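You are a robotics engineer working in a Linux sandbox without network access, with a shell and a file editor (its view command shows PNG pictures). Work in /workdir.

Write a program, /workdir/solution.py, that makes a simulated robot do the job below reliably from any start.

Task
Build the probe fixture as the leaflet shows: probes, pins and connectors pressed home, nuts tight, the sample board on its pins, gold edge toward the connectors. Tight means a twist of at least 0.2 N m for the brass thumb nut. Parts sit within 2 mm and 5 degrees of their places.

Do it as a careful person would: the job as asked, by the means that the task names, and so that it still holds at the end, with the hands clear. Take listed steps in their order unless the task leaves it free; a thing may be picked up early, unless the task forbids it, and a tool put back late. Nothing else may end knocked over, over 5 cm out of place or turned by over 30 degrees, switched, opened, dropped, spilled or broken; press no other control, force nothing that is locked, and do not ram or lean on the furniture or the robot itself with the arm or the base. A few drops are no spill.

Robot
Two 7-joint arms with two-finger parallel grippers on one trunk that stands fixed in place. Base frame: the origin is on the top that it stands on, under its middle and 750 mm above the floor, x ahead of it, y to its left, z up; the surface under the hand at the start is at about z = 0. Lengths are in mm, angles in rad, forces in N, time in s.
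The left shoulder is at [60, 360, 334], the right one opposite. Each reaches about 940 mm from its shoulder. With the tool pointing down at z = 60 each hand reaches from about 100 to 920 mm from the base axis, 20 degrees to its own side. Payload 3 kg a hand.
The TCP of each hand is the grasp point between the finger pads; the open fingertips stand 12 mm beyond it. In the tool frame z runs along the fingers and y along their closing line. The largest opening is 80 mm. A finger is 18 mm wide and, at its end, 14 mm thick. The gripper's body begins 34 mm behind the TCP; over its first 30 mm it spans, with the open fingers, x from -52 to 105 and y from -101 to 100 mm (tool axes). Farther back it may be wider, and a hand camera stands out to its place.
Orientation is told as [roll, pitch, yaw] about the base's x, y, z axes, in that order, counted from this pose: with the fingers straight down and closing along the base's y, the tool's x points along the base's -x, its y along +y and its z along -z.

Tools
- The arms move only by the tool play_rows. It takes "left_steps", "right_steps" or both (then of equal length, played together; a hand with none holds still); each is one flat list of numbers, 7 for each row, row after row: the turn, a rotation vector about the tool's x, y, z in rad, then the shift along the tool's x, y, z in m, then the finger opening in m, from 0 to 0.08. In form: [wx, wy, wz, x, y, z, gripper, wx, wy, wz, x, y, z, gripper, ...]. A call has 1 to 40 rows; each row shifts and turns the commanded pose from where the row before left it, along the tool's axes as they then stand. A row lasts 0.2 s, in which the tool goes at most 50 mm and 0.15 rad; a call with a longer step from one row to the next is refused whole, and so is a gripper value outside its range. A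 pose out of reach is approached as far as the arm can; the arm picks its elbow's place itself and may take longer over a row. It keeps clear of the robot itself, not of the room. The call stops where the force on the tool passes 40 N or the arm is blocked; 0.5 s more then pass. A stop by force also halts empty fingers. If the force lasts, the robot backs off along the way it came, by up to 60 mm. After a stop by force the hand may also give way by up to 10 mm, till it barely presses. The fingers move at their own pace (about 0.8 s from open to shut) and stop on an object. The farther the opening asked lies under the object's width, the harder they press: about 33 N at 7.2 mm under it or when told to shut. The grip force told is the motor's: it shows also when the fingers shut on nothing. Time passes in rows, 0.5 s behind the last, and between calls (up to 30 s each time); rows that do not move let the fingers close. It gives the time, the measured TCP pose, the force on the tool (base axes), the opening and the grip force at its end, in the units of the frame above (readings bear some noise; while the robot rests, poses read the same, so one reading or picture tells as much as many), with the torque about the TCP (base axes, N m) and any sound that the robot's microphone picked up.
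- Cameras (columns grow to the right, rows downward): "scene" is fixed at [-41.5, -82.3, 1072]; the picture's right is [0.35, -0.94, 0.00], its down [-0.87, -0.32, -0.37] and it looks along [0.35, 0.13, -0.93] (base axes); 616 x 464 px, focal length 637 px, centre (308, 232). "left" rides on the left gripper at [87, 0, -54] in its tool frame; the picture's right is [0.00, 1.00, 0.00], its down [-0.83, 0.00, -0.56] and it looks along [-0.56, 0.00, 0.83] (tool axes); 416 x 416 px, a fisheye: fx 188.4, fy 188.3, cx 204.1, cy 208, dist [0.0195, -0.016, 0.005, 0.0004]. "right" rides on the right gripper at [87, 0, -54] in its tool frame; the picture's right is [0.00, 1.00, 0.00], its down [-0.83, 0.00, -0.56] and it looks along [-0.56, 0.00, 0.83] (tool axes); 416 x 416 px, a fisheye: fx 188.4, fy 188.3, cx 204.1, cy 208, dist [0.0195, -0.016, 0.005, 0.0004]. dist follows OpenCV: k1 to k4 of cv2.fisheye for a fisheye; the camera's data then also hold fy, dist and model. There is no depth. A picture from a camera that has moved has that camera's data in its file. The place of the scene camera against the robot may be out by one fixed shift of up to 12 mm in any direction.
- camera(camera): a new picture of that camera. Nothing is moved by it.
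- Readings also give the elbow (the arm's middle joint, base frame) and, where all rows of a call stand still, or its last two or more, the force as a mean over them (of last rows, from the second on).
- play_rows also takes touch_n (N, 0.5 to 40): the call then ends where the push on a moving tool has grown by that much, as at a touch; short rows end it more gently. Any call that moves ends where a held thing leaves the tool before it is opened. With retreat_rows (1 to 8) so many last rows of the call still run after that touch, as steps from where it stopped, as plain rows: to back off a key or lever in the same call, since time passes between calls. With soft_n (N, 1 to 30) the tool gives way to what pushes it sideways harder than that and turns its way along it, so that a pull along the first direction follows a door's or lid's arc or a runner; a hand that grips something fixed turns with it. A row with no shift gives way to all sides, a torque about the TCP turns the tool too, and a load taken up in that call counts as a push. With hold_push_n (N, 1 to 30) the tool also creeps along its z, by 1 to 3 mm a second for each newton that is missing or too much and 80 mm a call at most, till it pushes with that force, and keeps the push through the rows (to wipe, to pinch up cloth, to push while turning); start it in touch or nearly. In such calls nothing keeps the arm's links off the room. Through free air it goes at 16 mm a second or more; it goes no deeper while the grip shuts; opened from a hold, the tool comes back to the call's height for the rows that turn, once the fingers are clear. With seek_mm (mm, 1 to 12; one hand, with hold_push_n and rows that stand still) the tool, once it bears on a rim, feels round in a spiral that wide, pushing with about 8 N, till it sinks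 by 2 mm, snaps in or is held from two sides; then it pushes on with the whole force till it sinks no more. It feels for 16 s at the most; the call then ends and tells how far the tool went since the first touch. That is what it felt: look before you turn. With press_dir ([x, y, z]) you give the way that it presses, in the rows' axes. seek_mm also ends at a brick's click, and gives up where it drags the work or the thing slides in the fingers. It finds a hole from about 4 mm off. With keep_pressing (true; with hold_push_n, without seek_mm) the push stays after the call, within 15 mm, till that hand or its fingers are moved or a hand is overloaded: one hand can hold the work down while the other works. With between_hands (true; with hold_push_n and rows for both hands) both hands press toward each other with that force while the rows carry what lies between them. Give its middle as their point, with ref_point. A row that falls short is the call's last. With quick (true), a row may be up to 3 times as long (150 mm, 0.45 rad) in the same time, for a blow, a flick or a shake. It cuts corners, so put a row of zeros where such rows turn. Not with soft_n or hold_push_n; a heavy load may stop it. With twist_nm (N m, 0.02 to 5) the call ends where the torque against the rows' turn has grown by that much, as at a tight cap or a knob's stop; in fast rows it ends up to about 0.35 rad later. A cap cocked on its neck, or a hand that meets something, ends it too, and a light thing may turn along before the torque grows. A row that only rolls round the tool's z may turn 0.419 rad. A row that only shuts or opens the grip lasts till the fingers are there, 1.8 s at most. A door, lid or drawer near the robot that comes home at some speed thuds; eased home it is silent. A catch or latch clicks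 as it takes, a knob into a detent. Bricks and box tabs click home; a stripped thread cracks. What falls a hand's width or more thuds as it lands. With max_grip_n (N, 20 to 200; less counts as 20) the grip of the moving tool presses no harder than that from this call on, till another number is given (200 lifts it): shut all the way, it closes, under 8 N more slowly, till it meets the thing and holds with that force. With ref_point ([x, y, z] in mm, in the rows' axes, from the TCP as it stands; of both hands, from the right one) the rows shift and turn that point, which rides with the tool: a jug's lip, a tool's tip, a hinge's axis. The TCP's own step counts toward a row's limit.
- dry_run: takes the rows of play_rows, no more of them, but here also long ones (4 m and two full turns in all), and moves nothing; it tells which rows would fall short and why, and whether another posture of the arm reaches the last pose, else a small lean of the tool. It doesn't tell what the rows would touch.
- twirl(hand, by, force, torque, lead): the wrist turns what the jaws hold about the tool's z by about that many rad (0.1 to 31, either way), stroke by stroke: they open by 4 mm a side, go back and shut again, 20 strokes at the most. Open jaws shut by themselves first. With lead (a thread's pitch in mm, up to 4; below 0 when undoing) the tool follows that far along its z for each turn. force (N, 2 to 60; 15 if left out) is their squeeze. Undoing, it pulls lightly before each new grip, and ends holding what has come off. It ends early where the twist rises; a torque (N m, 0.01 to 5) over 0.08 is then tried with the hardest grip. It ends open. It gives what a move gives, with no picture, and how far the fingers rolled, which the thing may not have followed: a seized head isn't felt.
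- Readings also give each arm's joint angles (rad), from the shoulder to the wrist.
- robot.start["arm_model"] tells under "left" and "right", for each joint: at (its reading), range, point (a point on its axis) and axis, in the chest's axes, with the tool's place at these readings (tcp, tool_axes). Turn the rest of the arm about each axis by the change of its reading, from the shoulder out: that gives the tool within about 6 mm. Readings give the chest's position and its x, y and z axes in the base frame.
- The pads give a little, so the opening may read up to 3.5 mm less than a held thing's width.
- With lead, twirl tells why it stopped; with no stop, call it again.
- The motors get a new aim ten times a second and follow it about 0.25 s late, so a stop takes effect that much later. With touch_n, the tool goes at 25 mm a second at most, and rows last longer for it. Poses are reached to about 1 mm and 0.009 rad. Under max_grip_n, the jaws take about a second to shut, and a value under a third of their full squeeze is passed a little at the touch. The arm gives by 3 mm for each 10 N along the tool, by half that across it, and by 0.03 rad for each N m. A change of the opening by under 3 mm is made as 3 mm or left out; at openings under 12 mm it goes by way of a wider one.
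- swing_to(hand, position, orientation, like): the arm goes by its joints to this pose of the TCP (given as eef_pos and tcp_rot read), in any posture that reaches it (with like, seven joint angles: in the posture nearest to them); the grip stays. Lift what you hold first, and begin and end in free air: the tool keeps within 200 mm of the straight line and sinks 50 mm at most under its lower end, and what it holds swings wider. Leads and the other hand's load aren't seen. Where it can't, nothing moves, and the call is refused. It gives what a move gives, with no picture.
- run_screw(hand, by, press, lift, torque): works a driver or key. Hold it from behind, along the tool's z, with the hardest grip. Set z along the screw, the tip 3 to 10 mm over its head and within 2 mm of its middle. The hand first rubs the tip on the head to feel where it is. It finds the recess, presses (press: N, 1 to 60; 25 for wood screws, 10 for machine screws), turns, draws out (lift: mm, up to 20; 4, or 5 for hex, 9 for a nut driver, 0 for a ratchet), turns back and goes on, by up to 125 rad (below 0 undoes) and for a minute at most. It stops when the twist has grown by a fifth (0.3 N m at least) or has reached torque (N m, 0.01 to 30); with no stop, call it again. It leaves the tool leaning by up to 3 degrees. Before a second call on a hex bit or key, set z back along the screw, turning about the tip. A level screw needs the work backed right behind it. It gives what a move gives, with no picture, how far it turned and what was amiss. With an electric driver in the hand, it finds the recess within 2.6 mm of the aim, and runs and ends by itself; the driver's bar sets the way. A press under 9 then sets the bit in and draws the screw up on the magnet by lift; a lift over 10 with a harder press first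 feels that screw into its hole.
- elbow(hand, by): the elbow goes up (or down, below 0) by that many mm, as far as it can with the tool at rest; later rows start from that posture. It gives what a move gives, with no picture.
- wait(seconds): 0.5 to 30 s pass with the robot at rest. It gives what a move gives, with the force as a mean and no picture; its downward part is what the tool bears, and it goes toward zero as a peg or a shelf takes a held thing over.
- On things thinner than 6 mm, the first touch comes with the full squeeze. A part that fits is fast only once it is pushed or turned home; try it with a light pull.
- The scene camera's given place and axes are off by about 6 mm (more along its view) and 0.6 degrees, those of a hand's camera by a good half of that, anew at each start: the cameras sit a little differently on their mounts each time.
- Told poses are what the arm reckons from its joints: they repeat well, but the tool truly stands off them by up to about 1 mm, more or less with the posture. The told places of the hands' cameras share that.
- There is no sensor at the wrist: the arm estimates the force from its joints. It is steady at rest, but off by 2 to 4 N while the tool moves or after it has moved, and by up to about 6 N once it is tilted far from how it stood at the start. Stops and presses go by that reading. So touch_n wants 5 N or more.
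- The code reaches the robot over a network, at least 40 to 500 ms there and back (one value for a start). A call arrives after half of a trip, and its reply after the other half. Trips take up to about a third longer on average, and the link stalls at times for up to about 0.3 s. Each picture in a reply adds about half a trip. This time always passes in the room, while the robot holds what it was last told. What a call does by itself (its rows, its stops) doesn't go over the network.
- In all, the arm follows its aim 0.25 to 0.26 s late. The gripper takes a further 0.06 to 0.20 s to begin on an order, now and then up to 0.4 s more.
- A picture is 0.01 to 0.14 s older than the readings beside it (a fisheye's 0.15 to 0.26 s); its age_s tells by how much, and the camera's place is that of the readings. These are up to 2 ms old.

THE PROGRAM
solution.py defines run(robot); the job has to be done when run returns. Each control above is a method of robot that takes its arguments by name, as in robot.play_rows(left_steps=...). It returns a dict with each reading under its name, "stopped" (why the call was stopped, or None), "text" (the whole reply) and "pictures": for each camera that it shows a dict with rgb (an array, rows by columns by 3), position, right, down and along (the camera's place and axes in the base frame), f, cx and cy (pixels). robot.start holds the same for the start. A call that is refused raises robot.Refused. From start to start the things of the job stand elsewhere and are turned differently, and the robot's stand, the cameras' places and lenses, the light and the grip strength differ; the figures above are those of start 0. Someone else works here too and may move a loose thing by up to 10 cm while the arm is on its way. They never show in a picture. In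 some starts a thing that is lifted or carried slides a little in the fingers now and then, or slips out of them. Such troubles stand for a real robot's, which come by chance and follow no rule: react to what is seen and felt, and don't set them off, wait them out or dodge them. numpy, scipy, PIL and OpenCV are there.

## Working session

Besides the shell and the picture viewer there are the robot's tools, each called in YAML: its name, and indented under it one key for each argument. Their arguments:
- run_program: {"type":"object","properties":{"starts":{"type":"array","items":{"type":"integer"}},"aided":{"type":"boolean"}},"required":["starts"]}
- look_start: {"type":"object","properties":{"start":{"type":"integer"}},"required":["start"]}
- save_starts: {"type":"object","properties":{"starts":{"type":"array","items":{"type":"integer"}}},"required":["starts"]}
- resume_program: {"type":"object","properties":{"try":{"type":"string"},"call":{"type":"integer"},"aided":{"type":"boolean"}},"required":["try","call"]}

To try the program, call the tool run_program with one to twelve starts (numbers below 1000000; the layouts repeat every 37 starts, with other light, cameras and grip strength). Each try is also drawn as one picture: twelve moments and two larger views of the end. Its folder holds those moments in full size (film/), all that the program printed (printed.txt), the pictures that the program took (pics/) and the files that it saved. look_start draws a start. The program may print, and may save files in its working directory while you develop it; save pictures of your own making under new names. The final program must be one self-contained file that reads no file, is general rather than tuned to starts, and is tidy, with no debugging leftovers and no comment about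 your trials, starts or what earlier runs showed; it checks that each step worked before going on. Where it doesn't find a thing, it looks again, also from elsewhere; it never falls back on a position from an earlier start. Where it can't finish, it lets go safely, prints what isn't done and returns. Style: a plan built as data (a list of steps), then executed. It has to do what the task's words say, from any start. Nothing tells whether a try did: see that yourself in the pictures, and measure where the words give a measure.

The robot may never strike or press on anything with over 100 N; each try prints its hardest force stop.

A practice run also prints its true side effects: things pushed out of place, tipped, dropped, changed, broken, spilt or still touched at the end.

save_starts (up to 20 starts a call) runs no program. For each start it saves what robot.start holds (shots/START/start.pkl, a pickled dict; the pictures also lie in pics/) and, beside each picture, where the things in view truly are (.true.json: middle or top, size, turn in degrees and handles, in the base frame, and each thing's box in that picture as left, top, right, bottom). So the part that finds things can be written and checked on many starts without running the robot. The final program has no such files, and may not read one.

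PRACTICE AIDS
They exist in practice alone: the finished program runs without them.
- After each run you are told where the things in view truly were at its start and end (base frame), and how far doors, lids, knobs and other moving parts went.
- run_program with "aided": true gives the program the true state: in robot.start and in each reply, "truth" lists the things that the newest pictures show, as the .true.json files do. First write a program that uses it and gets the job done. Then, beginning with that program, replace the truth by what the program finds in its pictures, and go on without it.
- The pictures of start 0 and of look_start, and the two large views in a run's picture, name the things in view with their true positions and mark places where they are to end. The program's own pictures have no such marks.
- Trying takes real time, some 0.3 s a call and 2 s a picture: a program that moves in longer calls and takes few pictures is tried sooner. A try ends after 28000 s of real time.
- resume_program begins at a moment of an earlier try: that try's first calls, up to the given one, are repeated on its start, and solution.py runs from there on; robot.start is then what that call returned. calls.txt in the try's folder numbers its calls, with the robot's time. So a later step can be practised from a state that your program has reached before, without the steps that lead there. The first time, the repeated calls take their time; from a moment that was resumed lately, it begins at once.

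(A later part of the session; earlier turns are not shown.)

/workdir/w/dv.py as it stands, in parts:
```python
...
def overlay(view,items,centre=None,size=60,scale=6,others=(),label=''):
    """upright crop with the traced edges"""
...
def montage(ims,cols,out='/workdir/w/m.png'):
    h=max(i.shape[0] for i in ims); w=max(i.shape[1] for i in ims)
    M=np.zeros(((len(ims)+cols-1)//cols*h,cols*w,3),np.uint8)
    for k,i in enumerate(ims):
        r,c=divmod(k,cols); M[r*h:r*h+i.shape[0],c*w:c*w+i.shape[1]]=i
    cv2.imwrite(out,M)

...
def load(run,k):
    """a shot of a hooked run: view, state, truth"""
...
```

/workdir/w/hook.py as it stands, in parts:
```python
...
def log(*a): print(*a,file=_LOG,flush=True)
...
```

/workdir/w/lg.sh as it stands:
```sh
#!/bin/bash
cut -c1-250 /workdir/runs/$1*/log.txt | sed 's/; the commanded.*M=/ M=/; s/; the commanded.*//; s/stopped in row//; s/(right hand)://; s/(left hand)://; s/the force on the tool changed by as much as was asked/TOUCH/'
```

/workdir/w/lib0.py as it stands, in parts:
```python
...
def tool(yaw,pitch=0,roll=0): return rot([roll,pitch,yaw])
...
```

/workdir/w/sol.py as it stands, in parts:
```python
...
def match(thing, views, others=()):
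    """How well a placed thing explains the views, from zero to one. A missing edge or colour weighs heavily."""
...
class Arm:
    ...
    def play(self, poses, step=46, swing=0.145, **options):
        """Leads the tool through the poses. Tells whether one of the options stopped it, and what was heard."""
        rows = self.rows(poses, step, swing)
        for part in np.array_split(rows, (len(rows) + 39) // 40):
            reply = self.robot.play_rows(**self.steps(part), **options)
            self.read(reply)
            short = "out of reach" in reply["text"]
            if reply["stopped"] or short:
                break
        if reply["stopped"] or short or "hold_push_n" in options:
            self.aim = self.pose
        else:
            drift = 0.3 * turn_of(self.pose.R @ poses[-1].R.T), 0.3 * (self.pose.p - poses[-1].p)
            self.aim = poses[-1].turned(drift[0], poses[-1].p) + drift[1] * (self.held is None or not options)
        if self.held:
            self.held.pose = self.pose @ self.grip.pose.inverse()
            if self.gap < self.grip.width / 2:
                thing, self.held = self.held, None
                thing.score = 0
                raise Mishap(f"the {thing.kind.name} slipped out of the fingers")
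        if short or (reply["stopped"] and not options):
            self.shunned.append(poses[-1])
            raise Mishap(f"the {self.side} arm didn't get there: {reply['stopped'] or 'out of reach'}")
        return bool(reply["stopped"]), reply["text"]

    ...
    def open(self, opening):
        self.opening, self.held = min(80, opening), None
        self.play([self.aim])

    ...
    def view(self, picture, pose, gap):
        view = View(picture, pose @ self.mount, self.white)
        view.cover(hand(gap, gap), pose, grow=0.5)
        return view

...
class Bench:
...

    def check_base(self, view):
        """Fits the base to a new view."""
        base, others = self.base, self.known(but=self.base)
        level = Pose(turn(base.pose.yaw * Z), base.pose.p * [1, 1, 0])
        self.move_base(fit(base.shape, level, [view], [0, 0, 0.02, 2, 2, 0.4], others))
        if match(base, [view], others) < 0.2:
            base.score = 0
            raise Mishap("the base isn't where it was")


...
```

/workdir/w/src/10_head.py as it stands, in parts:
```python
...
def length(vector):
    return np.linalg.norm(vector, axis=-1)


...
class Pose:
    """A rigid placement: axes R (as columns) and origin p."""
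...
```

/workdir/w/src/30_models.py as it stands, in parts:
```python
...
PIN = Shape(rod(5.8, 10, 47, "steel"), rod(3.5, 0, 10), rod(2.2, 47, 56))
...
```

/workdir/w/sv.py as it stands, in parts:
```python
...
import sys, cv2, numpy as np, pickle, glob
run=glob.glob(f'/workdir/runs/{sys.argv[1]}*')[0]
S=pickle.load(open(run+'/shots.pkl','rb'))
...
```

```bash
cd /workdir; cat > w/lg.py <<'EOF'
"""lg.py run from_step [to_step] [-s]: compact log"""
import sys,re,glob
f=glob.glob(f'/workdir/runs/{sys.argv[1]}')[0]+'/log.txt'; short='-s' in sys.argv; A=[a for a in sys.argv[2:] if a!='-s']
a=int(A[0]); b=int(A[1]) if len(A)>1 else a; on=False
for l in open(f):
    m=re.match(r'== STEP (\d+)',l)
    if m: on=a<=int(m[1])<=b
    if not on: continue
    l=l.rstrip()
    if short and l.startswith('  #') and not any(k in l for k in('seek','dry','camera','limit')): continue
    if short and 'check_base' in l: continue
    l=re.sub(r'STOP stopped in row \d+ \(\w+ hand\): the force on the tool changed.*?(?= the |$)','TOUCH',l)
    l=re.sub(r'STOP stopped in row \d+ \(\w+ hand\): ','STOP ',l); l=re.sub(r'the \w+ tool went since the first touch','went',l)
    l=re.sub(r"[{}']",'',l).replace('hold_push_n','push').replace('it sank and bears again, or is','sank').replace('-0.00','0').replace('0.00','0').replace('camera ','')
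    l=re.sub(r' q3 \S+','',l) if '-q' not in sys.argv and 'swing' not in l else l
    print(l[:220])
EOF
python3 w/lg.py 017_start0 7 | head -70
```

```text
== STEP 7 put the pin at (-56, 20) after call 179 at 335s
WAY 0.4 pin (236.0,-203.8,36.9) t0.0 y-88.6 | l c0.1 g0.0 w12 t0 z45 play13 | l c0.3 g0.0 w12 t0 z72 play7
  #181 340s l 14r  (235.6,-204.2,99.6) (0,0,-2.33) F (1,-0,-1) Mz0 o24.5 g0 q7 -0.84
  #182 340s left shot 46
   grasp: pin 0.39 (235.2,-203.7,36.9) t0.1 y-133.4 TRUE (235,-203,38) t0 y-92
  #183 342s l 2r  (234.5,-203.5,77.9) (0,0,-2.33) F (-0,-0,-1) Mz-0.07 o24.5 g0 q7 -0.81
  #184 344s l 5r touch_n: 6 (235.5,-203.5,44.4) (0,0,-2.33) F (-0,-0,-0) Mz-0.05 o24.5 g0 q7 -0.80
  #185 345s l 1r  (235.5,-203.4,44.5) (0,0,-2.33) F (-0,-0,-1) Mz-0.06 o11.2 g33 q7 -0.80
  #186 347s l 4r  (235.3,-203.6,74.3) (0,0,-2.33) F (0,-0,-1) Mz0.01 o11.2 g32 q7 -0.82
  #188 351s l 14r  (374.1,118.1,159.8) (0,0,-3.00) F (1,-1,-1) Mz0.03 o11.2 g32 q7 -2.40
  #189 351s left shot 47
HOLD True (374.1,118.1,152.5) t0.2 y-171.8 TRUE (374,118,153) t0 y-130 tcp in part (-0.0,-0.0,35.3) lean (0.0,0.0) best 0.31
   check_base: base 0.62 (316.1,129.8,39.3) t0.0 y-171.9 TRUE (316,130,40) t0 y-172
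  #190 353s l 4r  (374.2,117.3,90.0) (0,0,-3.00) F (1,1,-0) Mz0.02 o11.2 g33 q7 -2.27
  #191 353s left shot 48
HOLD True (374.2,117.3,82.7) t0.2 y-172.1 TRUE (374,118,83) t0 y-130 tcp in part (-0.0,-0.0,35.3) lean (0.0,-0.0) best 0.22
   check_base: base 0.62 (316.1,129.5,39.4) t0.0 y-171.9 TRUE (316,130,40) t0 y-172
  #192 355s l 2r  (375.0,118.0,83.9) (0,0,-3.00) F (0,-1,0) Mz-0.04 o11.2 g34 q7 -2.26
  #193 357s l 5r touch_n: 6 (374.6,117.6,76.8) (0,0,-3.00) F (-0,-1,-1) Mz0 o11.2 g33 q7 -2.24 TOUCH
  #194 365s l 5r push: 26, seek_mm: 3 (374.8,118.3,71.0) (0.03,-0.01,-3.00) F (-2,-0,1) Mz0.11 o11.2 g33 q7 -2.27 STOP sank went: [-0.1, 0.7, -5.7] heard: snap
  #195 366s l 1r  (374.9,118.3,71.0) (0.03,-0.01,-3.00) F (-1,-0,1) Mz0.09 o18.0 g0 q7 -2.27
  #196 368s l 4r  (374.4,118.3,120.7) (0.03,-0.01,-3.00) F (-2,-1,-2) Mz-0.06 o18.0 g0 q7 -2.41
  #197 368s left shot 49
   check_base: base 0.60 (316.1,129.6,39.2) t0.0 y-172.0 TRUE (316,130,40) t0 y-172
   check_seat: pin 0.09 (374.2,118.4,63.3) t0.2 y-172.0 TRUE (374,119,65) t1 y-127
   check_seat: pin 0.11 (374.3,118.3,66.2) t0.1 y-172.0 TRUE (374,119,65) t1 y-127
   check_seat: pin 0.09 (374.3,118.3,69.7) t0.1 y-172.0 TRUE (374,119,65) t1 y-127
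  #199 373s l 16r  (374.8,107.7,154.0) (0,0,-1.57) F (1,-1,-0) Mz0.14 o79.9 g0 q7 -0.97
  #200 373s left shot 50
   check_base: base 0.57 (315.7,129.4,39.5) t0.0 y-171.8 TRUE (316,130,40) t0 y-172
   check_seat: pin 0.12 (374.0,118.3,63.1) t0.4 y-171.8 TRUE (374,119,65) t1 y-127
   check_seat: pin 0.14 (374.0,118.2,66.2) t0.2 y-171.8 TRUE (374,119,65) t1 y-127
   check_seat: pin 0.13 (373.9,118.2,69.8) t0.2 y-171.8 TRUE (374,119,65) t1 y-127
  #202 378s l 17r  (384.3,117.7,154.8) (0,-0.01,0) F (-1,-2,-1) Mz0.09 o79.9 g0 q7 0.56
  #203 378s left shot 51
   check_base: base 0.66 (315.6,129.3,39.4) t0.0 y-171.9 TRUE (316,130,40) t0 y-172
   check_seat: pin 0.13 (374.0,118.4,63.1) t0.2 y-171.9 TRUE (374,119,65) t1 y-127
   check_seat: pin 0.14 (374.0,118.2,66.3) t0.3 y-171.9 TRUE (374,119,65) t1 y-127
   check_seat: pin 0.14 (373.9,118.2,69.2) t0.2 y-171.9 TRUE (374,119,65) t1 y-127
  #204 380s l 1r  (384.5,117.8,159.8) (0,-0.01,0) F (-1,-2,-1) Mz-0.02 o79.9 g0 q7 0.55
  #205 382s l swing_to hand: left, position: [384.33042086304647, 117.67100940934478, 159.94], orientation: [010207317982058402, 02549705911935485, 006012474318300459], like: [0.6420811443486603, -0.12, 0.0, 2.71, 0.134,
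  #207 385s l 8r  (414.1,117.2,145.7) (0,0.35,-0.01) F (0,-0,-1) Mz-0.04 o79.9 g0 q7 0.38
  #208 385s left shot 52
MISHAP the pin doesnt sit on its seat
DO hunt
  #210 389s l 12r  (408.8,96.9,101.0) (0,0.35,-0.52) F (0,-0,-0) Mz-0.02 o79.9 g0 q7 0.09
  #211 389s left shot 53
  #213 396s l 25r  (365.5,112.4,110.1) (0,0,-2.62) F (-1,1,0) Mz0.04 o79.9 g0 q7 -1.93
  #214 396s left shot 54
  #216 403s l 9r  (451.2,112.3,110.2) (0,0,-2.62) F (-0,0,-1) Mz0.02 o79.9 g0 q7 -2.03
  #217 403s left shot 55
  #219 408s l 15r  (373.5,197.2,110.1) (0,0,-1.57) F (-1,0,-1) Mz0.04 o79.9 g0 q7 -1.10
  #220 408s left shot 56
  #222 413s l 15r  (292.9,112.5,110.3) (0,0,-0.52) F (-0,1,0) Mz0.08 o79.9 g0 q7 0.19
  #223 413s left shot 57
  #225 417s l 11r  (384.8,27.3,110.4) (0,0,0) F (0,0,-1) Mz-0.05 o79.9 g0 q7 0.94
  #226 417s left shot 58
DO look_closer
  #228 443s l 12r  (354.8,275.7,131.9) (0,0.35,0) F (-0,-0,-1) Mz0.11 o79.9 g0 q7 0.13
  #229 443s left shot 59
  #230 447s l 14r  (380.2,600.4,340.5) (0,0,0) F (0,-2,-0) Mz0 o79.9 g0 q7 -0.52
  #232 454s r 27r  (328.4,276.0,98.1) (0,0,0.01) F (1,1,2) Mz-0.10 o79.6 g0 q7 1.50
  #233 454s right shot 60
  #234 461s cpu5 r 2r  (328.8,275.5,161.9) (0,0,0.01) F (2,1,0) Mz-0.24 o79.6 g0 q7 1.46
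  #235 463s r swing_to hand: right, position: [330.0165432254023, 275.6151716440394, 160.57], orientation: [01532496001143421, 02038125810876368, 025514943602669834], like: [1.16897220830229, 0.738, 0.0, 1.611, -0.525, 0
  #237 468s r 21r  (454.8,126.7,110.7) (0,0,2.10) F (1,0,2) Mz-0.20 o79.6 g0 q7 -0.88
  #238 468s right shot 61
  #239 474s r 24r  (380.0,-599.8,340.1) (0,0,0) F (1,-0,0) Mz-0.12 o79.6 g0 q7 -0.68
  #241 479s l 18r  (459.9,298.0,110.3) (0,0,-1.57) F (-1,1,-0) Mz0.05 o79.9 g0 q7 -1.44
  #242 479s left shot 62Traceback (most recent call last):
  File "/workdir/w/lg.py", line 16, in <module>
    print(l[:220])
    ~~~~~^^^^^^^^^
BrokenPipeError: [Errno 32] Broken pipe
```

```bash
cd /workdir; python3 w/lg.py 017_start1 7 -s 2>/dev/null | grep -v 'shot' | head -40; python3 w/lg.py 017_start9 7 2>/dev/null | head -32; cd w; cat > t29.py <<'EOF'
from dv import *
ims=[]
for k in (46,47,48,49,50,51,52,53):
    s=load('017_start0',k); tr=min([t for t in s.truth if t['name']=='locating pin'],key=lambda t:length(np.array(t['centre'])-s.tool.p))
    ims.append(overlay(s.view.bare,[],tr['centre'],size=56,scale=4,label=str(k))[:,112:-112])
for k in (46,47,48,49,50,51,52,53):
    s=load('017_start0',k); tr=min([t for t in s.truth if t['name']=='locating pin'],key=lambda t:length(np.array(t['centre'])-s.tool.p))
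    ims.append(overlay(s.view.bare,[(PIN,Pose(p=np.array(tr['centre'])-[0,0,29]))],tr['centre'],size=56,scale=4,label=str(tr['size']))[:,112:-112])
montage(ims,8)
EOF
python3 t29.py
```

```text
== STEP 7 put the pin at (-56, 20) after call 196 at 372s
WAY 0.9 pin (242.6,-160.0,37.6) t0.0 y-87.1 | l c0.1 g0.0 w12 t0 z46 play13 | l c0.8 g0.0 w12 t0 z72 play7
   grasp: pin 0.50 (243.1,-159.3,37.5) t0.1 y-132.2 TRUE (243,-160,38) t0 y-90
HOLD True (333.6,220.7,151.7) t0.2 y-89.9 TRUE (334,220,152) t0 y-47 tcp in part (0.0,0.1,36.2) lean (0.0,0.0) best 0.25
HOLD False (333.8,220.3,82.6) t0.2 y-90.0 TRUE (334,220,83) t0 y-47 tcp in part (0.0,0.1,36.2) lean (0.0,0.0) best 0.14
DO set_down
MISHAP the pin didnt go home
DO hunt
NOTE pin 0.46 (212.9,-106.8,56.6) t143.7 y177.6 TRUE (289,-160,38) t0 y-90
WAY 0.9 pin (288.8,-160.2,38.1) t0.0 y-87.2 | l c0.1 g0.0 w12 t0 z46 play13 | l c0.8 g0.0 w12 t0 z72 play7
   grasp: pin 0.46 (289.3,-159.5,37.9) t0.3 y-146.9 TRUE (289,-160,38) t0 y-90
HOLD True (334.4,220.9,153.1) t0.1 y-90.1 TRUE (335,219,153) t0 y-34 tcp in part (-0.0,0.1,35.4) lean (-0.0,0.0) best 0.19
HOLD False (334.7,221.1,82.9) t0.2 y-90.2 TRUE (335,220,83) t0 y-34 tcp in part (-0.0,0.1,35.4) lean (-0.0,0.0) best 0.14
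DO set_down
MISHAP the pin didnt go home
DO hunt
DO look_closer
NOTE pin 0.30 (147.3,34.3,6.6) t86.8 y46.7 TRUE (147,34,6) t90 y136
WAY 8.8 pin (147.3,34.3,6.6) t86.8 y46.7 | r c0.8 g2.2 w12 t3 z13 play13 | l c0.8 g0.5 w12 t0 z75 play7 HANDOVER
   grasp: pin 0.41 (148.0,33.5,6.5) t86.9 y-133.5 TRUE (147,34,6) t90 y136
DO hand_over
HOLD True (350.1,13.8,266.4) t44.9 y-89.9 TRUE (350,14,263) t133 y-169 tcp in part (4.6,0.0,13.9) lean (-0.0,90.0) best 0.28
HOLD True (334.4,220.9,145.4) t0.2 y-90.1 TRUE (335,222,146) t178 y-165 tcp in part (0.0,0.1,42.4) lean (0.0,0.0) best 0.23
HOLD False (335.1,220.8,82.4) t0.2 y-90.1 TRUE (335,222,83) t178 y-165 tcp in part (0.0,0.1,42.4) lean (0.0,0.0) best 0.13
DO set_down
MISHAP the pin didnt go home
DO hunt
  #334 673s dry right hand would fall short: row 5, 6, 8 (row 5: the arm would meet the other arm; short by 23.0 mm and 0.105 rad; no clear posture reaches the last pose from here)
  #335 673s dry right hand would fall short: row 4, 5, 6, 7 (row 4: the arm would meet the other arm; short by 9.0 mm and 0.087 rad; no clear posture reaches the last pose from here)
  #336 673s dry right hand would fall short: row 4, 5, 7 (row 4: the arm would meet the other arm; short by 14.0 mm and 0.0 rad; no clear posture reaches the last pose from here)
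  #337 673s dry right hand would fall short: row 3, 4, 5, 6, 7 (row 3: the arm would meet the other arm; short by 10.0 mm and 0.052 rad; no clear posture reaches the last pose from here)
  #338 673s dry right hand would fall short: row 4, 5, 6, 7, 8, 9 (row 4: the arm would meet the other arm; short by 30.0 mm and 0.07 rad; no clear posture reaches the last pose from here)
  #339 673s dry right hand would fall short: row 5, 6 (row 5: the arm would meet the other arm; short by 11.0 mm and 0.052 rad; no clear posture reaches the last pose from here; it does with the tool turned by [0.454, 0.
  #340 673s dry right hand would fall short: row 4, 5, 6, 7, 8 (row 4: the arm would meet the other arm; short by 4.0 mm and 0.035 rad; no clear posture reaches the last pose from here; it does with the tool turned by [0
  #341 673s dry right hand would fall short: row 3, 4, 5, 6, 7 (row 3: the arm would meet the other arm; short by 21.0 mm and 0.087 rad; no clear posture reaches the last pose from here)
MISHAP no hand reaches a place to look from
DO hunt
DO look_closer
DO look_closer
NOTE pin 0.34 (210.6,66.2,6.0) t90.0 y-92.0 TRUE (210,64,6) t90 y178
== STEP 7 put the pin at (-56, 20) after call 223 at 475s
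WAY 0.3 pin (248.4,-207.8,37.6) t0.0 y-84.9 | l c0.0 g0.0 w12 t0 z46 play13 | l c0.2 g0.0 w12 t0 z72 play7
  #225 480s l 14r  (248.3,-207.9,100.2) (0,0,-2.27) F (-2,1,-0) Mz0.12 o24.8 g0 q7 -0.98
  #226 480s left shot 49
   grasp: pin 0.50 (248.6,-207.2,37.5) t0.2 y-130.0 TRUE (248,-208,38) t0 y-86
  #227 482s l 2r  (248.9,-207.6,78.4) (0,-0.01,-2.27) F (-1,1,1) Mz0.19 o24.8 g0 q7 -0.98
  #228 484s l 5r touch_n: 6 (248.7,-207.7,45.8) (0,-0.01,-2.27) F (-0,0,-0) Mz0.36 o24.8 g0 q7 -0.97
  #229 486s l 1r  (248.6,-207.6,45.5) (0,-0.01,-2.27) F (-1,1,0) Mz0.24 o11.2 g28 q7 -0.99
  #230 488s l 4r  (249.0,-208.0,75.7) (0,-0.01,-2.27) F (-1,2,-1) Mz0.32 o11.2 g28 q7 -0.99
  #232 492s l 15r  (335.5,170.4,160.7) (0,0,-1.58) F (-2,-0,-1) Mz0.23 o11.2 g28 q7 -0.87
  #233 492s left shot 50
HOLD True (335.6,170.4,152.7) t0.2 y-90.3 TRUE (335,169,153) t0 y-46 tcp in part (-0.0,-0.1,36.0) lean (0.0,0.0) best 0.22
   check_base: base 0.54 (314.7,115.2,39.5) t0.0 y-90.1 TRUE (315,115,40) t0 y-90
  #234 495s l 4r  (335.3,170.6,91.5) (0,0,-1.58) F (-1,0,-0) Mz0.22 o11.2 g28 q7 -0.95
  #235 495s left shot 51
HOLD False (335.4,170.6,83.5) t0.2 y-90.4 TRUE (335,170,84) t0 y-46 tcp in part (-0.0,-0.1,36.0) lean (0.0,0.0) best 0.11
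   check_base: base 0.62 (314.8,114.8,39.4) t0.0 y-90.2 TRUE (315,115,40) t0 y-90
DO set_down
  #237 500s l 14r  (142.7,38.5,61.3) (0,0,-2.10) F (-1,1,0) Mz0.25 o11.2 g28 q7 -0.72
  #238 503s l 11r touch_n: 6 (142.7,37.9,36.3) (0,0,-2.10) F (-0,-1,0) Mz0.26 o11.2 g28 q7 -0.68 TOUCH
  #239 504s l 2r touch_n: 6 (142.6,37.7,36.3) (0,0,-2.10) F (-1,-0,2) Mz0.09 o11.2 g28 q7 -0.68 TOUCH
  #240 506s l 1r  (142.6,37.8,36.2) (0,0,-2.10) F (-1,-0,0) Mz0.08 o18.2 g0 q7 -0.68
  #241 507s l 4r  (142.2,37.9,86.4) (0,0,-2.10) F (-1,0,0) Mz0.23 o18.2 g0 q7 -0.78
MISHAP the pin didnt go home
DO hunt
  #243 510s l 8r  (137.4,28.6,110.4) (0,0,-2.10) F (-2,0,1) Mz-0.06 o79.9 g0 q7 -0.79
  #244 510s left shot 52
  #246 516s l 19r  (151.9,32.3,109.5) (0,0,-0.53) F (-1,0,-1) Mz0.25 o79.9 g0 q7 0.68
  #247 516s left shot 53
  #249 526s l 22r  (223.8,32.1,110.5) (0,0,-2.62) F (-0,-0,-0) Mz0.19 o79.9 g0 q7 -1.52
  #250 526s left shot 54
  #252 531s l 17r  (142.7,87.6,100.6) (0,0.35,-1.57) F (-1,-1,0) Mz0.10 o79.9 g0 q7 -0.17
```

View /workdir/w/m.png

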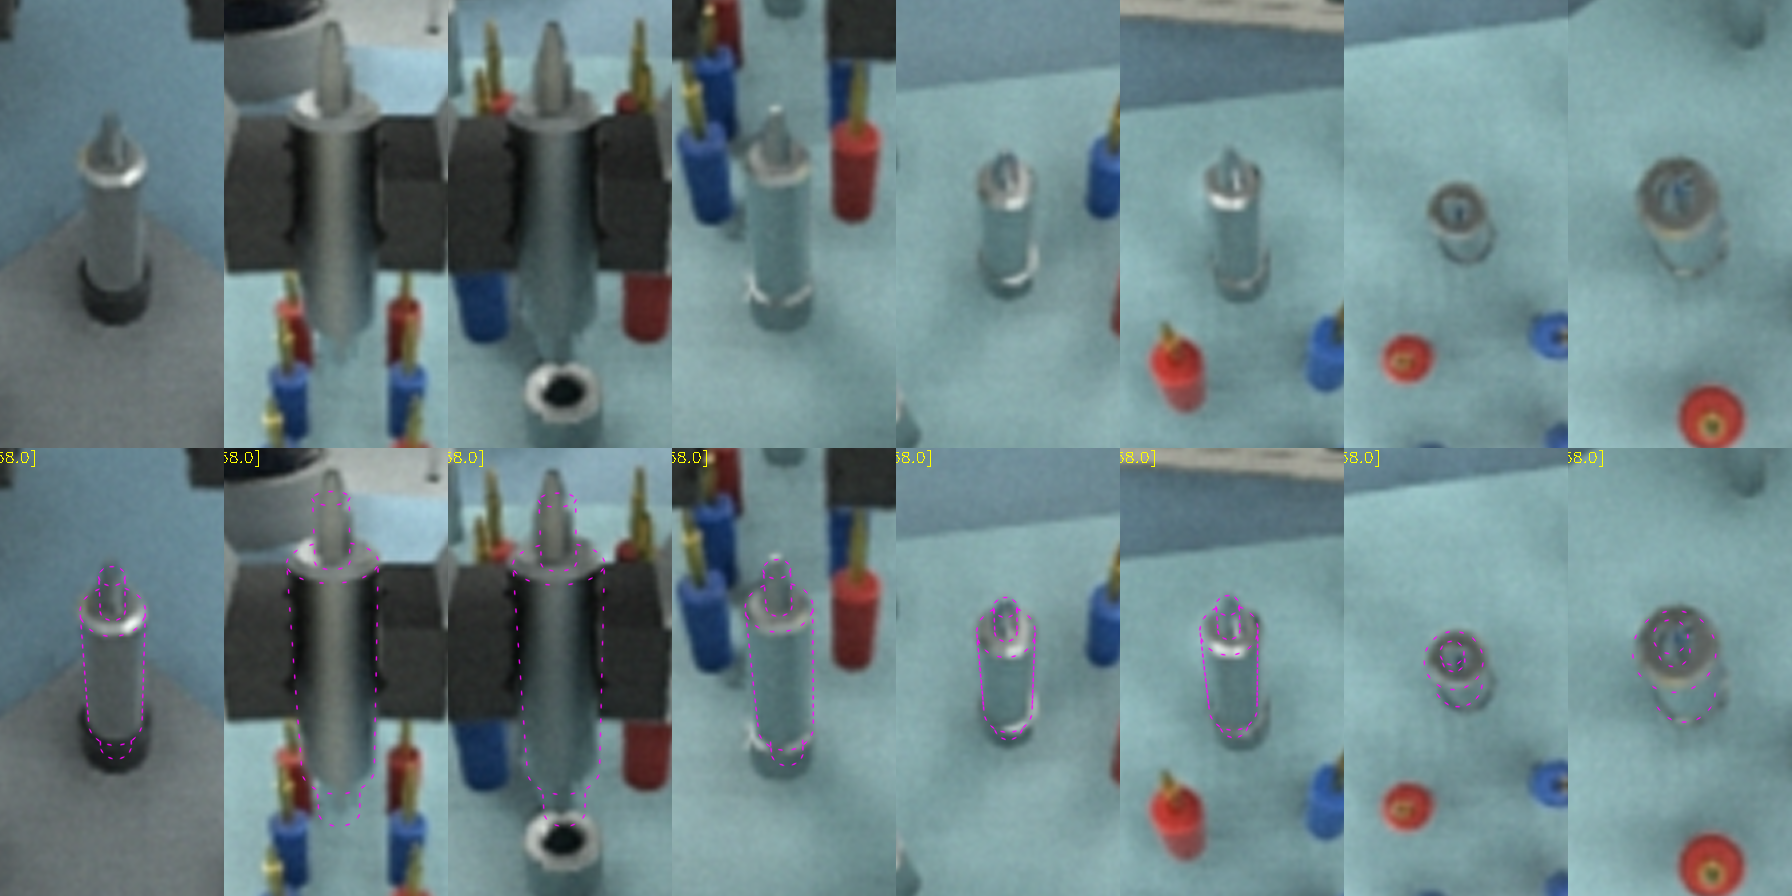

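```bash
cd /workdir; python3 w/lg.py 017_start24 7 2>/dev/null | head -14; echo; python3 w/lg.py 017_start24 7 -s 2>/dev/null | grep -v shot | sed -n '4,30p'; echo;  python3 w/lg.py 017_start9 2 2>/dev/null | grep -v check_base | head -42; echo; python3 w/lg.py 017_start26 2 4 -s 2>/dev/null | grep -E 'WAY|dry' | cut -c1-190 | head -14; grep -h 'seek_mm' runs/017_*/log.txt | sed -e 's/.*seek_mm.: \(.\).*first touch: /\1 /' | tr '\n' ';'
```

```text
== STEP 7 put the pin at (-56, 20) after call 171 at 304s
WAY 2.4 pin (289.2,-259.5,37.3) t0.0 y-94.9 | l c0.6 g0.8 w12 t15 z45 play13 | l c1.0 g0.8 w12 t15 z72 play7
  #173 312s l 24r  (300.3,-250.2,98.5) (0,-0.26,-2.44) F (-0,-2,1) Mz0.05 o24.8 g0 q7 -1.41
  #174 312s left shot 40
   grasp: pin 0.51 (289.3,-258.9,37.1) t0.2 y40.0 TRUE (289,-260,38) t0 y-90
  #175 313s l 2r  (296.3,-253.7,76.7) (0,-0.26,-2.44) F (-1,-1,0) Mz0.15 o24.8 g0 q7 -1.41
  #176 315s l 5r touch_n: 6 (289.2,-258.4,45.0) (0,-0.26,-2.44) F (-0,-1,1) Mz0.08 o24.8 g0 q7 -1.40
  #177 316s l 1r  (289.4,-258.4,45.1) (0,-0.26,-2.44) F (0,-1,1) Mz0.08 o11.2 g31 q7 -1.40
  #178 318s l 5r  (290.0,-259.2,75.4) (0,-0.26,-2.44) F (-0,-1,-1) Mz-0.07 o2.1 g30 q7 -1.39
MISHAP the pin slipped out of the fingers
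DO hunt
  #180 321s l 11r  (281.2,-264.4,109.9) (0,0,-2.62) F (-0,-0,1) Mz0.04 o80.0 g0 q7 -1.27
  #181 321s left shot 41
  #183 326s l 19r  (295.3,-267.9,109.8) (0,0,-1.05) F (-1,-1,2) Mz0.07 o80.0 g0 q7 0.15

MISHAP the pin slipped out of the fingers
DO hunt
  #191 340s dry left hand would fall short: row 9 (row 9: the arm would meet the robots body; short by 9.0 mm and 0.0 rad; no clear posture reaches the last pose from here; it does with the tool turned by [-0.227, 0.122,
  #192 340s dry left hand would fall short: row 7 (row 7: the arm would meet the robots body; short by 9.0 mm and 0.0 rad; no clear posture reaches the last pose from here; it does with the tool turned by [-0.14, 0.227, 
  #193 340s dry left hand would fall short: row 9 (row 9: the arm would meet the robots body; short by 9.0 mm and 0.0 rad; no clear posture reaches the last pose from here; it does with the tool turned by [-0.244, -0.07,
  #194 340s dry left hand would fall short: row 5, 6, 7, 8, 9 (row 5: the arm would meet the other arm; short by 20.0 mm and 0.035 rad; no clear posture reaches the last pose from here; it does with the tool turned by [-
NOTE pin 0.35 (289.3,-260.0,36.8) t0.0 y-93.8 TRUE (289,-259,38) t0 y-95
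WAY 2.4 pin (289.3,-260.0,36.8) t0.0 y-93.8 | l c0.6 g0.8 w12 t15 z45 play13 | l c1.0 g0.8 w12 t15 z72 play7
   grasp: pin 0.48 (288.9,-258.9,36.7) t0.1 y41.2 TRUE (289,-259,38) t0 y-95
HOLD True (174.5,94.6,154.9) t0.1 y-14.3 TRUE (174,94,152) t0 y-150 tcp in part (-0.2,-0.1,32.4) lean (-0.0,15.0) best 0.31
HOLD True (173.8,95.1,81.9) t0.1 y-14.4 TRUE (174,95,80) t0 y-150 tcp in part (-0.1,-0.1,32.9) lean (0.0,15.0) best 0.23
  #219 396s l 5r push: 26, seek_mm: 3 (174.8,95.1,71.4) (0.03,-0.26,2.87) F (-1,-0,2) Mz0.06 o11.1 g31 q7 -2.81 STOP sank went: [0.7, 0.7, -5.6] heard: snap
   check_seat: pin 0.21 (174.1,95.3,64.1) t0.3 y-14.4 TRUE (174,95,65) t2 y-150
   check_seat: pin 0.18 (174.2,95.4,66.7) t0.3 y-14.3 TRUE (174,95,65) t2 y-150
   check_seat: pin 0.13 (174.2,95.3,70.2) t0.2 y-14.4 TRUE (174,95,65) t2 y-150

== STEP 2 put the red probe at (28, 3) after call 74 at 174s
WAY 0.8 red probe (245.2,-158.4,31.3) t0.0 y-85.0 | l c0.4 g0.4 w11 t0 z36 play13 | l c0.1 g0.4 w11 t0 z63 play7
  #75 181s r 25r  (379.4,-599.7,339.8) (0,0,0) F (-0,3,-0) Mz-0.11 o17.8 g0 q7 -0.52
  #77 188s l 29r  (240.8,-156.9,89.4) (0,0.01,-0.96) F (-0,1,0) Mz0.25 o24.4 g0 q7 0.63
  #78 188s left shot 20
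   grasp: red probe 0.60 (245.1,-158.1,31.3) t0.1 y-55.3 TRUE (245,-158,32) t0 y-86
  #79 190s l 2r  (242.1,-156.7,67.3) (0,0.01,-0.97) F (-0,1,1) Mz0.24 o24.4 g0 q7 0.65
  #80 193s l 5r touch_n: 6 (243.0,-158.2,35.3) (0,0.01,-0.97) F (-1,-0,1) Mz0.42 o24.4 g0 q7 0.69
  #81 194s l 1r  (243.9,-157.5,35.6) (0,0.01,-0.96) F (1,2,2) Mz0.27 o9.9 g28 q7 0.69
  #82 196s l 4r  (243.1,-157.4,65.5) (0,0.01,-0.97) F (0,-1,-0) Mz0.29 o9.9 g28 q7 0.65
  #84 200s l 13r  (318.2,87.2,158.3) (-0.01,-0.01,-1.57) F (0,-0,-0) Mz0.12 o9.9 g28 q7 -0.96
  #85 200s left shot 21
HOLD True (318.2,87.2,156.8) t0.4 y-90.1 TRUE (318,86,155) t1 y-121 tcp in part (-0.0,-0.0,24.1) lean (-0.0,-0.0) best 0.40
  #86 202s l 4r  (317.3,86.5,78.1) (0,-0.01,-1.57) F (-2,1,2) Mz0.21 o9.9 g28 q7 -0.52
  #87 202s left shot 22
HOLD True (317.4,86.5,75.0) t0.3 y-90.1 TRUE (317,85,75) t1 y-121 tcp in part (-0.0,-0.1,25.7) lean (-0.0,-0.0) best 0.39
  #88 205s l 2r  (318.1,86.9,73.5) (0,0,-1.57) F (-1,0,2) Mz0.27 o9.9 g28 q7 -0.49
  #89 206s l 5r touch_n: 6 (318.0,87.1,71.8) (0,0,-1.57) F (-2,1,2) Mz0.27 o9.9 g28 q7 -0.48 TOUCH
  #90 214s l 5r push: 18, seek_mm: 3 (318.1,85.9,64.6) (0,-0.01,-1.57) F (-1,1,4) Mz0.17 o9.9 g28 q7 -0.44 STOP sank went: [0.0, -1.1, -4.7]
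  #91 215s l 3r  (318.0,86.0,75.3) (0,-0.01,-1.57) F (-1,0,0) Mz0.19 o9.9 g28 q7 -0.51
  #92 217s l 2r  (317.9,86.7,80.2) (0,0,-1.57) F (-1,-0,0) Mz0.19 o9.9 g27 q7 -0.53
  #93 217s left shot 23
HOLD True (318.1,86.7,80.2) t0.3 y-90.1 TRUE (318,85,80) t7 y-122 tcp in part (-0.0,-0.2,22.6) lean (-0.0,-0.0) best 0.38
  #94 219s l 2r  (318.1,87.1,71.2) (0,0,-1.57) F (-2,0,0) Mz0.15 o9.9 g28 q7 -0.48
  #95 220s l 5r touch_n: 6 (318.0,86.5,66.3) (0,0,-1.57) F (-1,0,2) Mz0.25 o9.9 g28 q7 -0.45 TOUCH
  #96 232s l 5r push: 18, seek_mm: 4 (318.0,90.4,61.0) (-0.01,-0.01,-1.57) F (-1,1,2) Mz0.27 o9.9 g27 q7 -0.44 STOP sank went: [0.1, 3.9, -4.5]
  #97 234s l 3r  (317.8,91.0,72.3) (-0.01,-0.01,-1.57) F (-1,0,0) Mz0.12 o9.9 g28 q7 -0.52
  #98 235s l 2r  (318.4,86.7,77.6) (0,0,-1.57) F (-1,0,1) Mz0.11 o9.9 g28 q7 -0.52
  #99 235s left shot 24
HOLD True (318.6,86.7,77.5) t0.2 y-90.1 TRUE (318,86,80) t6 y-135 tcp in part (-0.0,-0.2,22.7) lean (-0.0,-0.0) best 0.26
  #100 237s l 2r  (318.1,87.2,71.5) (0,0,-1.57) F (-0,0,1) Mz0.23 o9.9 g28 q7 -0.47
  #101 239s l 5r touch_n: 6 (318.1,87.1,66.3) (0,0,-1.57) F (-1,1,0) Mz0.39 o9.9 g28 q7 -0.44 TOUCH
  #102 245s l 5r push: 18, seek_mm: 6 (322.0,84.8,58.3) (-0.01,0,-1.57) F (-10,7,31) Mz0.28 o9.9 g28 q7 -0.42 STOP sank went: [3.9, -2.2, -7.7]
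  #103 246s l 3r  (322.0,85.1,73.4) (-0.01,0,-1.57) F (-0,0,-1) Mz0.23 o9.9 g27 q7 -0.51
DO set_down
  #105 251s l 13r  (142.1,37.8,46.5) (0,0,-2.09) F (-1,0,0) Mz0.35 o9.9 g28 q7 -0.13
  #106 254s l 10r touch_n: 6 (142.0,37.8,20.5) (0,0,-2.10) F (-2,-0,0) Mz0.32 o9.9 g28 q7 0.09
  #107 256s l 1r  (142.1,37.9,19.3) (0,0,-2.10) F (-2,-0,1) Mz0.26 o18.2 g0 q7 0.09
  #108 258s l 4r  (142.1,38.1,69.7) (0,0,-2.10) F (-0,0,-1) Mz0.16 o18.2 g0 q7 -0.41
MISHAP the red probe didnt go home
DO hunt
  #109 260s l 2r  (142.0,37.9,159.8) (0,0,-2.10) F (0,-1,-0) Mz0.15 o79.9 g0 q7 -1.23

WAY 3.4 red probe (243.4,-409.7,32.0) t0.0 y-89.3 | l c1.2 g1.5 w11 t15 z39 play13 | l c0.6 g1.5 w11 t15 z65 play7
  #78 152s cpu7 dry left hand would fall short: row 6, 7, 8, 9 (row 6: the arm would meet the other arm; short by 36.0 mm and 0.157 rad; another posture of the arm reaches the last pose)
WAY 3.9 red probe (243.4,-409.7,32.0) t0.0 y120.7 | l c1.7 g1.5 w11 t15 z39 play13 | l c0.6 g1.5 w11 t15 z65 play7
  #79 152s cpu8 dry left hand would fall short: row 8, 9, 10, 11, 12 (row 8: the arm would meet the other arm; short by 23.0 mm and 0.175 rad; another posture of the arm reaches the last pos
WAY 4.4 red probe (243.4,-409.7,32.0) t0.0 y-44.3 | l c2.3 g1.5 w11 t15 z39 play13 | l c0.6 g1.5 w11 t15 z65 play7
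  #80 152s cpu11 dry left hand would fall short: row 7 (row 7: the arm would meet the robots body; short by 45.0 mm and 0.0 rad; no clear posture reaches the last pose from here; it does wit
WAY 4.8 red probe (289.4,-409.7,32.3) t0.0 y-90.5 | l c2.7 g1.5 w11 t15 z39 play13 | l c0.6 g1.5 w11 t15 z65 play7
WAY 6.4 red probe (243.4,-409.7,32.0) t0.0 y-119.3 | l c4.2 g1.5 w11 t15 z39 play13 | l c0.6 g1.5 w11 t15 z66 play7
  #101 232s dry left hand would fall short: row 7, 8, 9, 10 (row 7: the arm would meet the other arm; short by 45.0 mm and 0.209 rad; no clear posture reaches the last pose from here)
WAY 7.0 red probe (243.4,-409.7,32.0) t0.0 y-29.3 | l c4.9 g1.5 w11 t15 z39 play13 | l c0.6 g1.5 w11 t15 z66 play7
  #102 232s cpu9 dry left hand would fall short: row 5, 6, 7 (row 5: the arm would meet the other arm; short by 11.0 mm and 0.017 rad; no clear posture reaches the last pose from here; it do
WAY 8.2 red probe (243.4,-409.7,32.0) t0.0 y-89.3 | l c6.0 g1.5 w11 t15 z39 play13 | l c0.7 g1.5 w11 t15 z66 play7
  #103 232s cpu10 dry left hand would fall short: row 8, 9, 10 (row 8: the arm would meet the other arm; short by 20.0 mm and 0.209 rad; no clear posture reaches the last pose from here; it 
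WAY 8.7 red probe (243.4,-409.7,32.0) t0.0 y-74.3 | l c4.4 g2.3 w11 t30 z38 play13 | l c2.1 g2.3 w11 t30 z65 play7
3 [-0.2, 0.0, -5.8] heard: snap;3 [-0.1, -0.1, -6.7] heard: snap;3 [0.0, 0.0, -7.1] heard: snap;3 [0.3, 0.0, -5.9] heard: snap;3 [-0.3, 0.4, -8.6] heard: snap;3 [0.0, 0.1, -7.1] heard: snap;3 [-0.1, 0.7, -5.7] heard: snap;3 [0.3, -2.7, -5.4];4 [0.1, -0.8, -10.0] heard: snap;3 [-0.1, 0.1, -11.7] heard: snap;3 [-2.1, 1.7, -5.2];4 [-1.1, 0.5, -10.1] heard: snap;3 [0.0, 0.5, -10.4] heard: snap;3 [-0.4, -0.6, -8.6] heard: snap;3 [1.3, -1.0, -3.1];4 [-1.3, -0.3, -1.9];6 [0.0, -0.8, -8.7] heard: snap;3 [-0.4, -0.2, -7.0] heard: snap;3 [0.0, -0.1, -6.8] heard: snap;3 [0.1, -0.2, -8.1] heard: snap;3 [0.5, -0.1, -6.7] heard: snap;3 [-0.3, 0.1, -7.0] heard: snap;3 [-0.6, 0.3, -6.0] heard: snap;3 [0.7, 0.7, -5.6] heard: snap;3 [0.2, 0.8, -5.8] heard: snap;3 [0.8, 1.2, -7.9] heard: snap;3 [-0.1, 0.5, -6.8] heard: snap;3 [0.3, 0.1, -7.8] heard: snap;3 [-0.1, -0.3, -10.9] heard: snap;3 [0.0, -1.1, -4.7];4 [0.1, 3.9, -4.5];6 [3.9, -2.2, -7.7];3 [-0.1, -0.2, -10.0] heard: snap;3 [0.6, -0.4, -6.5] heard: snap;3 [0.0, 0.2, -7.0] heard: snap;3 [0.1, 0.0, -7.6] heard: snap;3 [0.2, 0.3, -6.7] heard: snap;
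```

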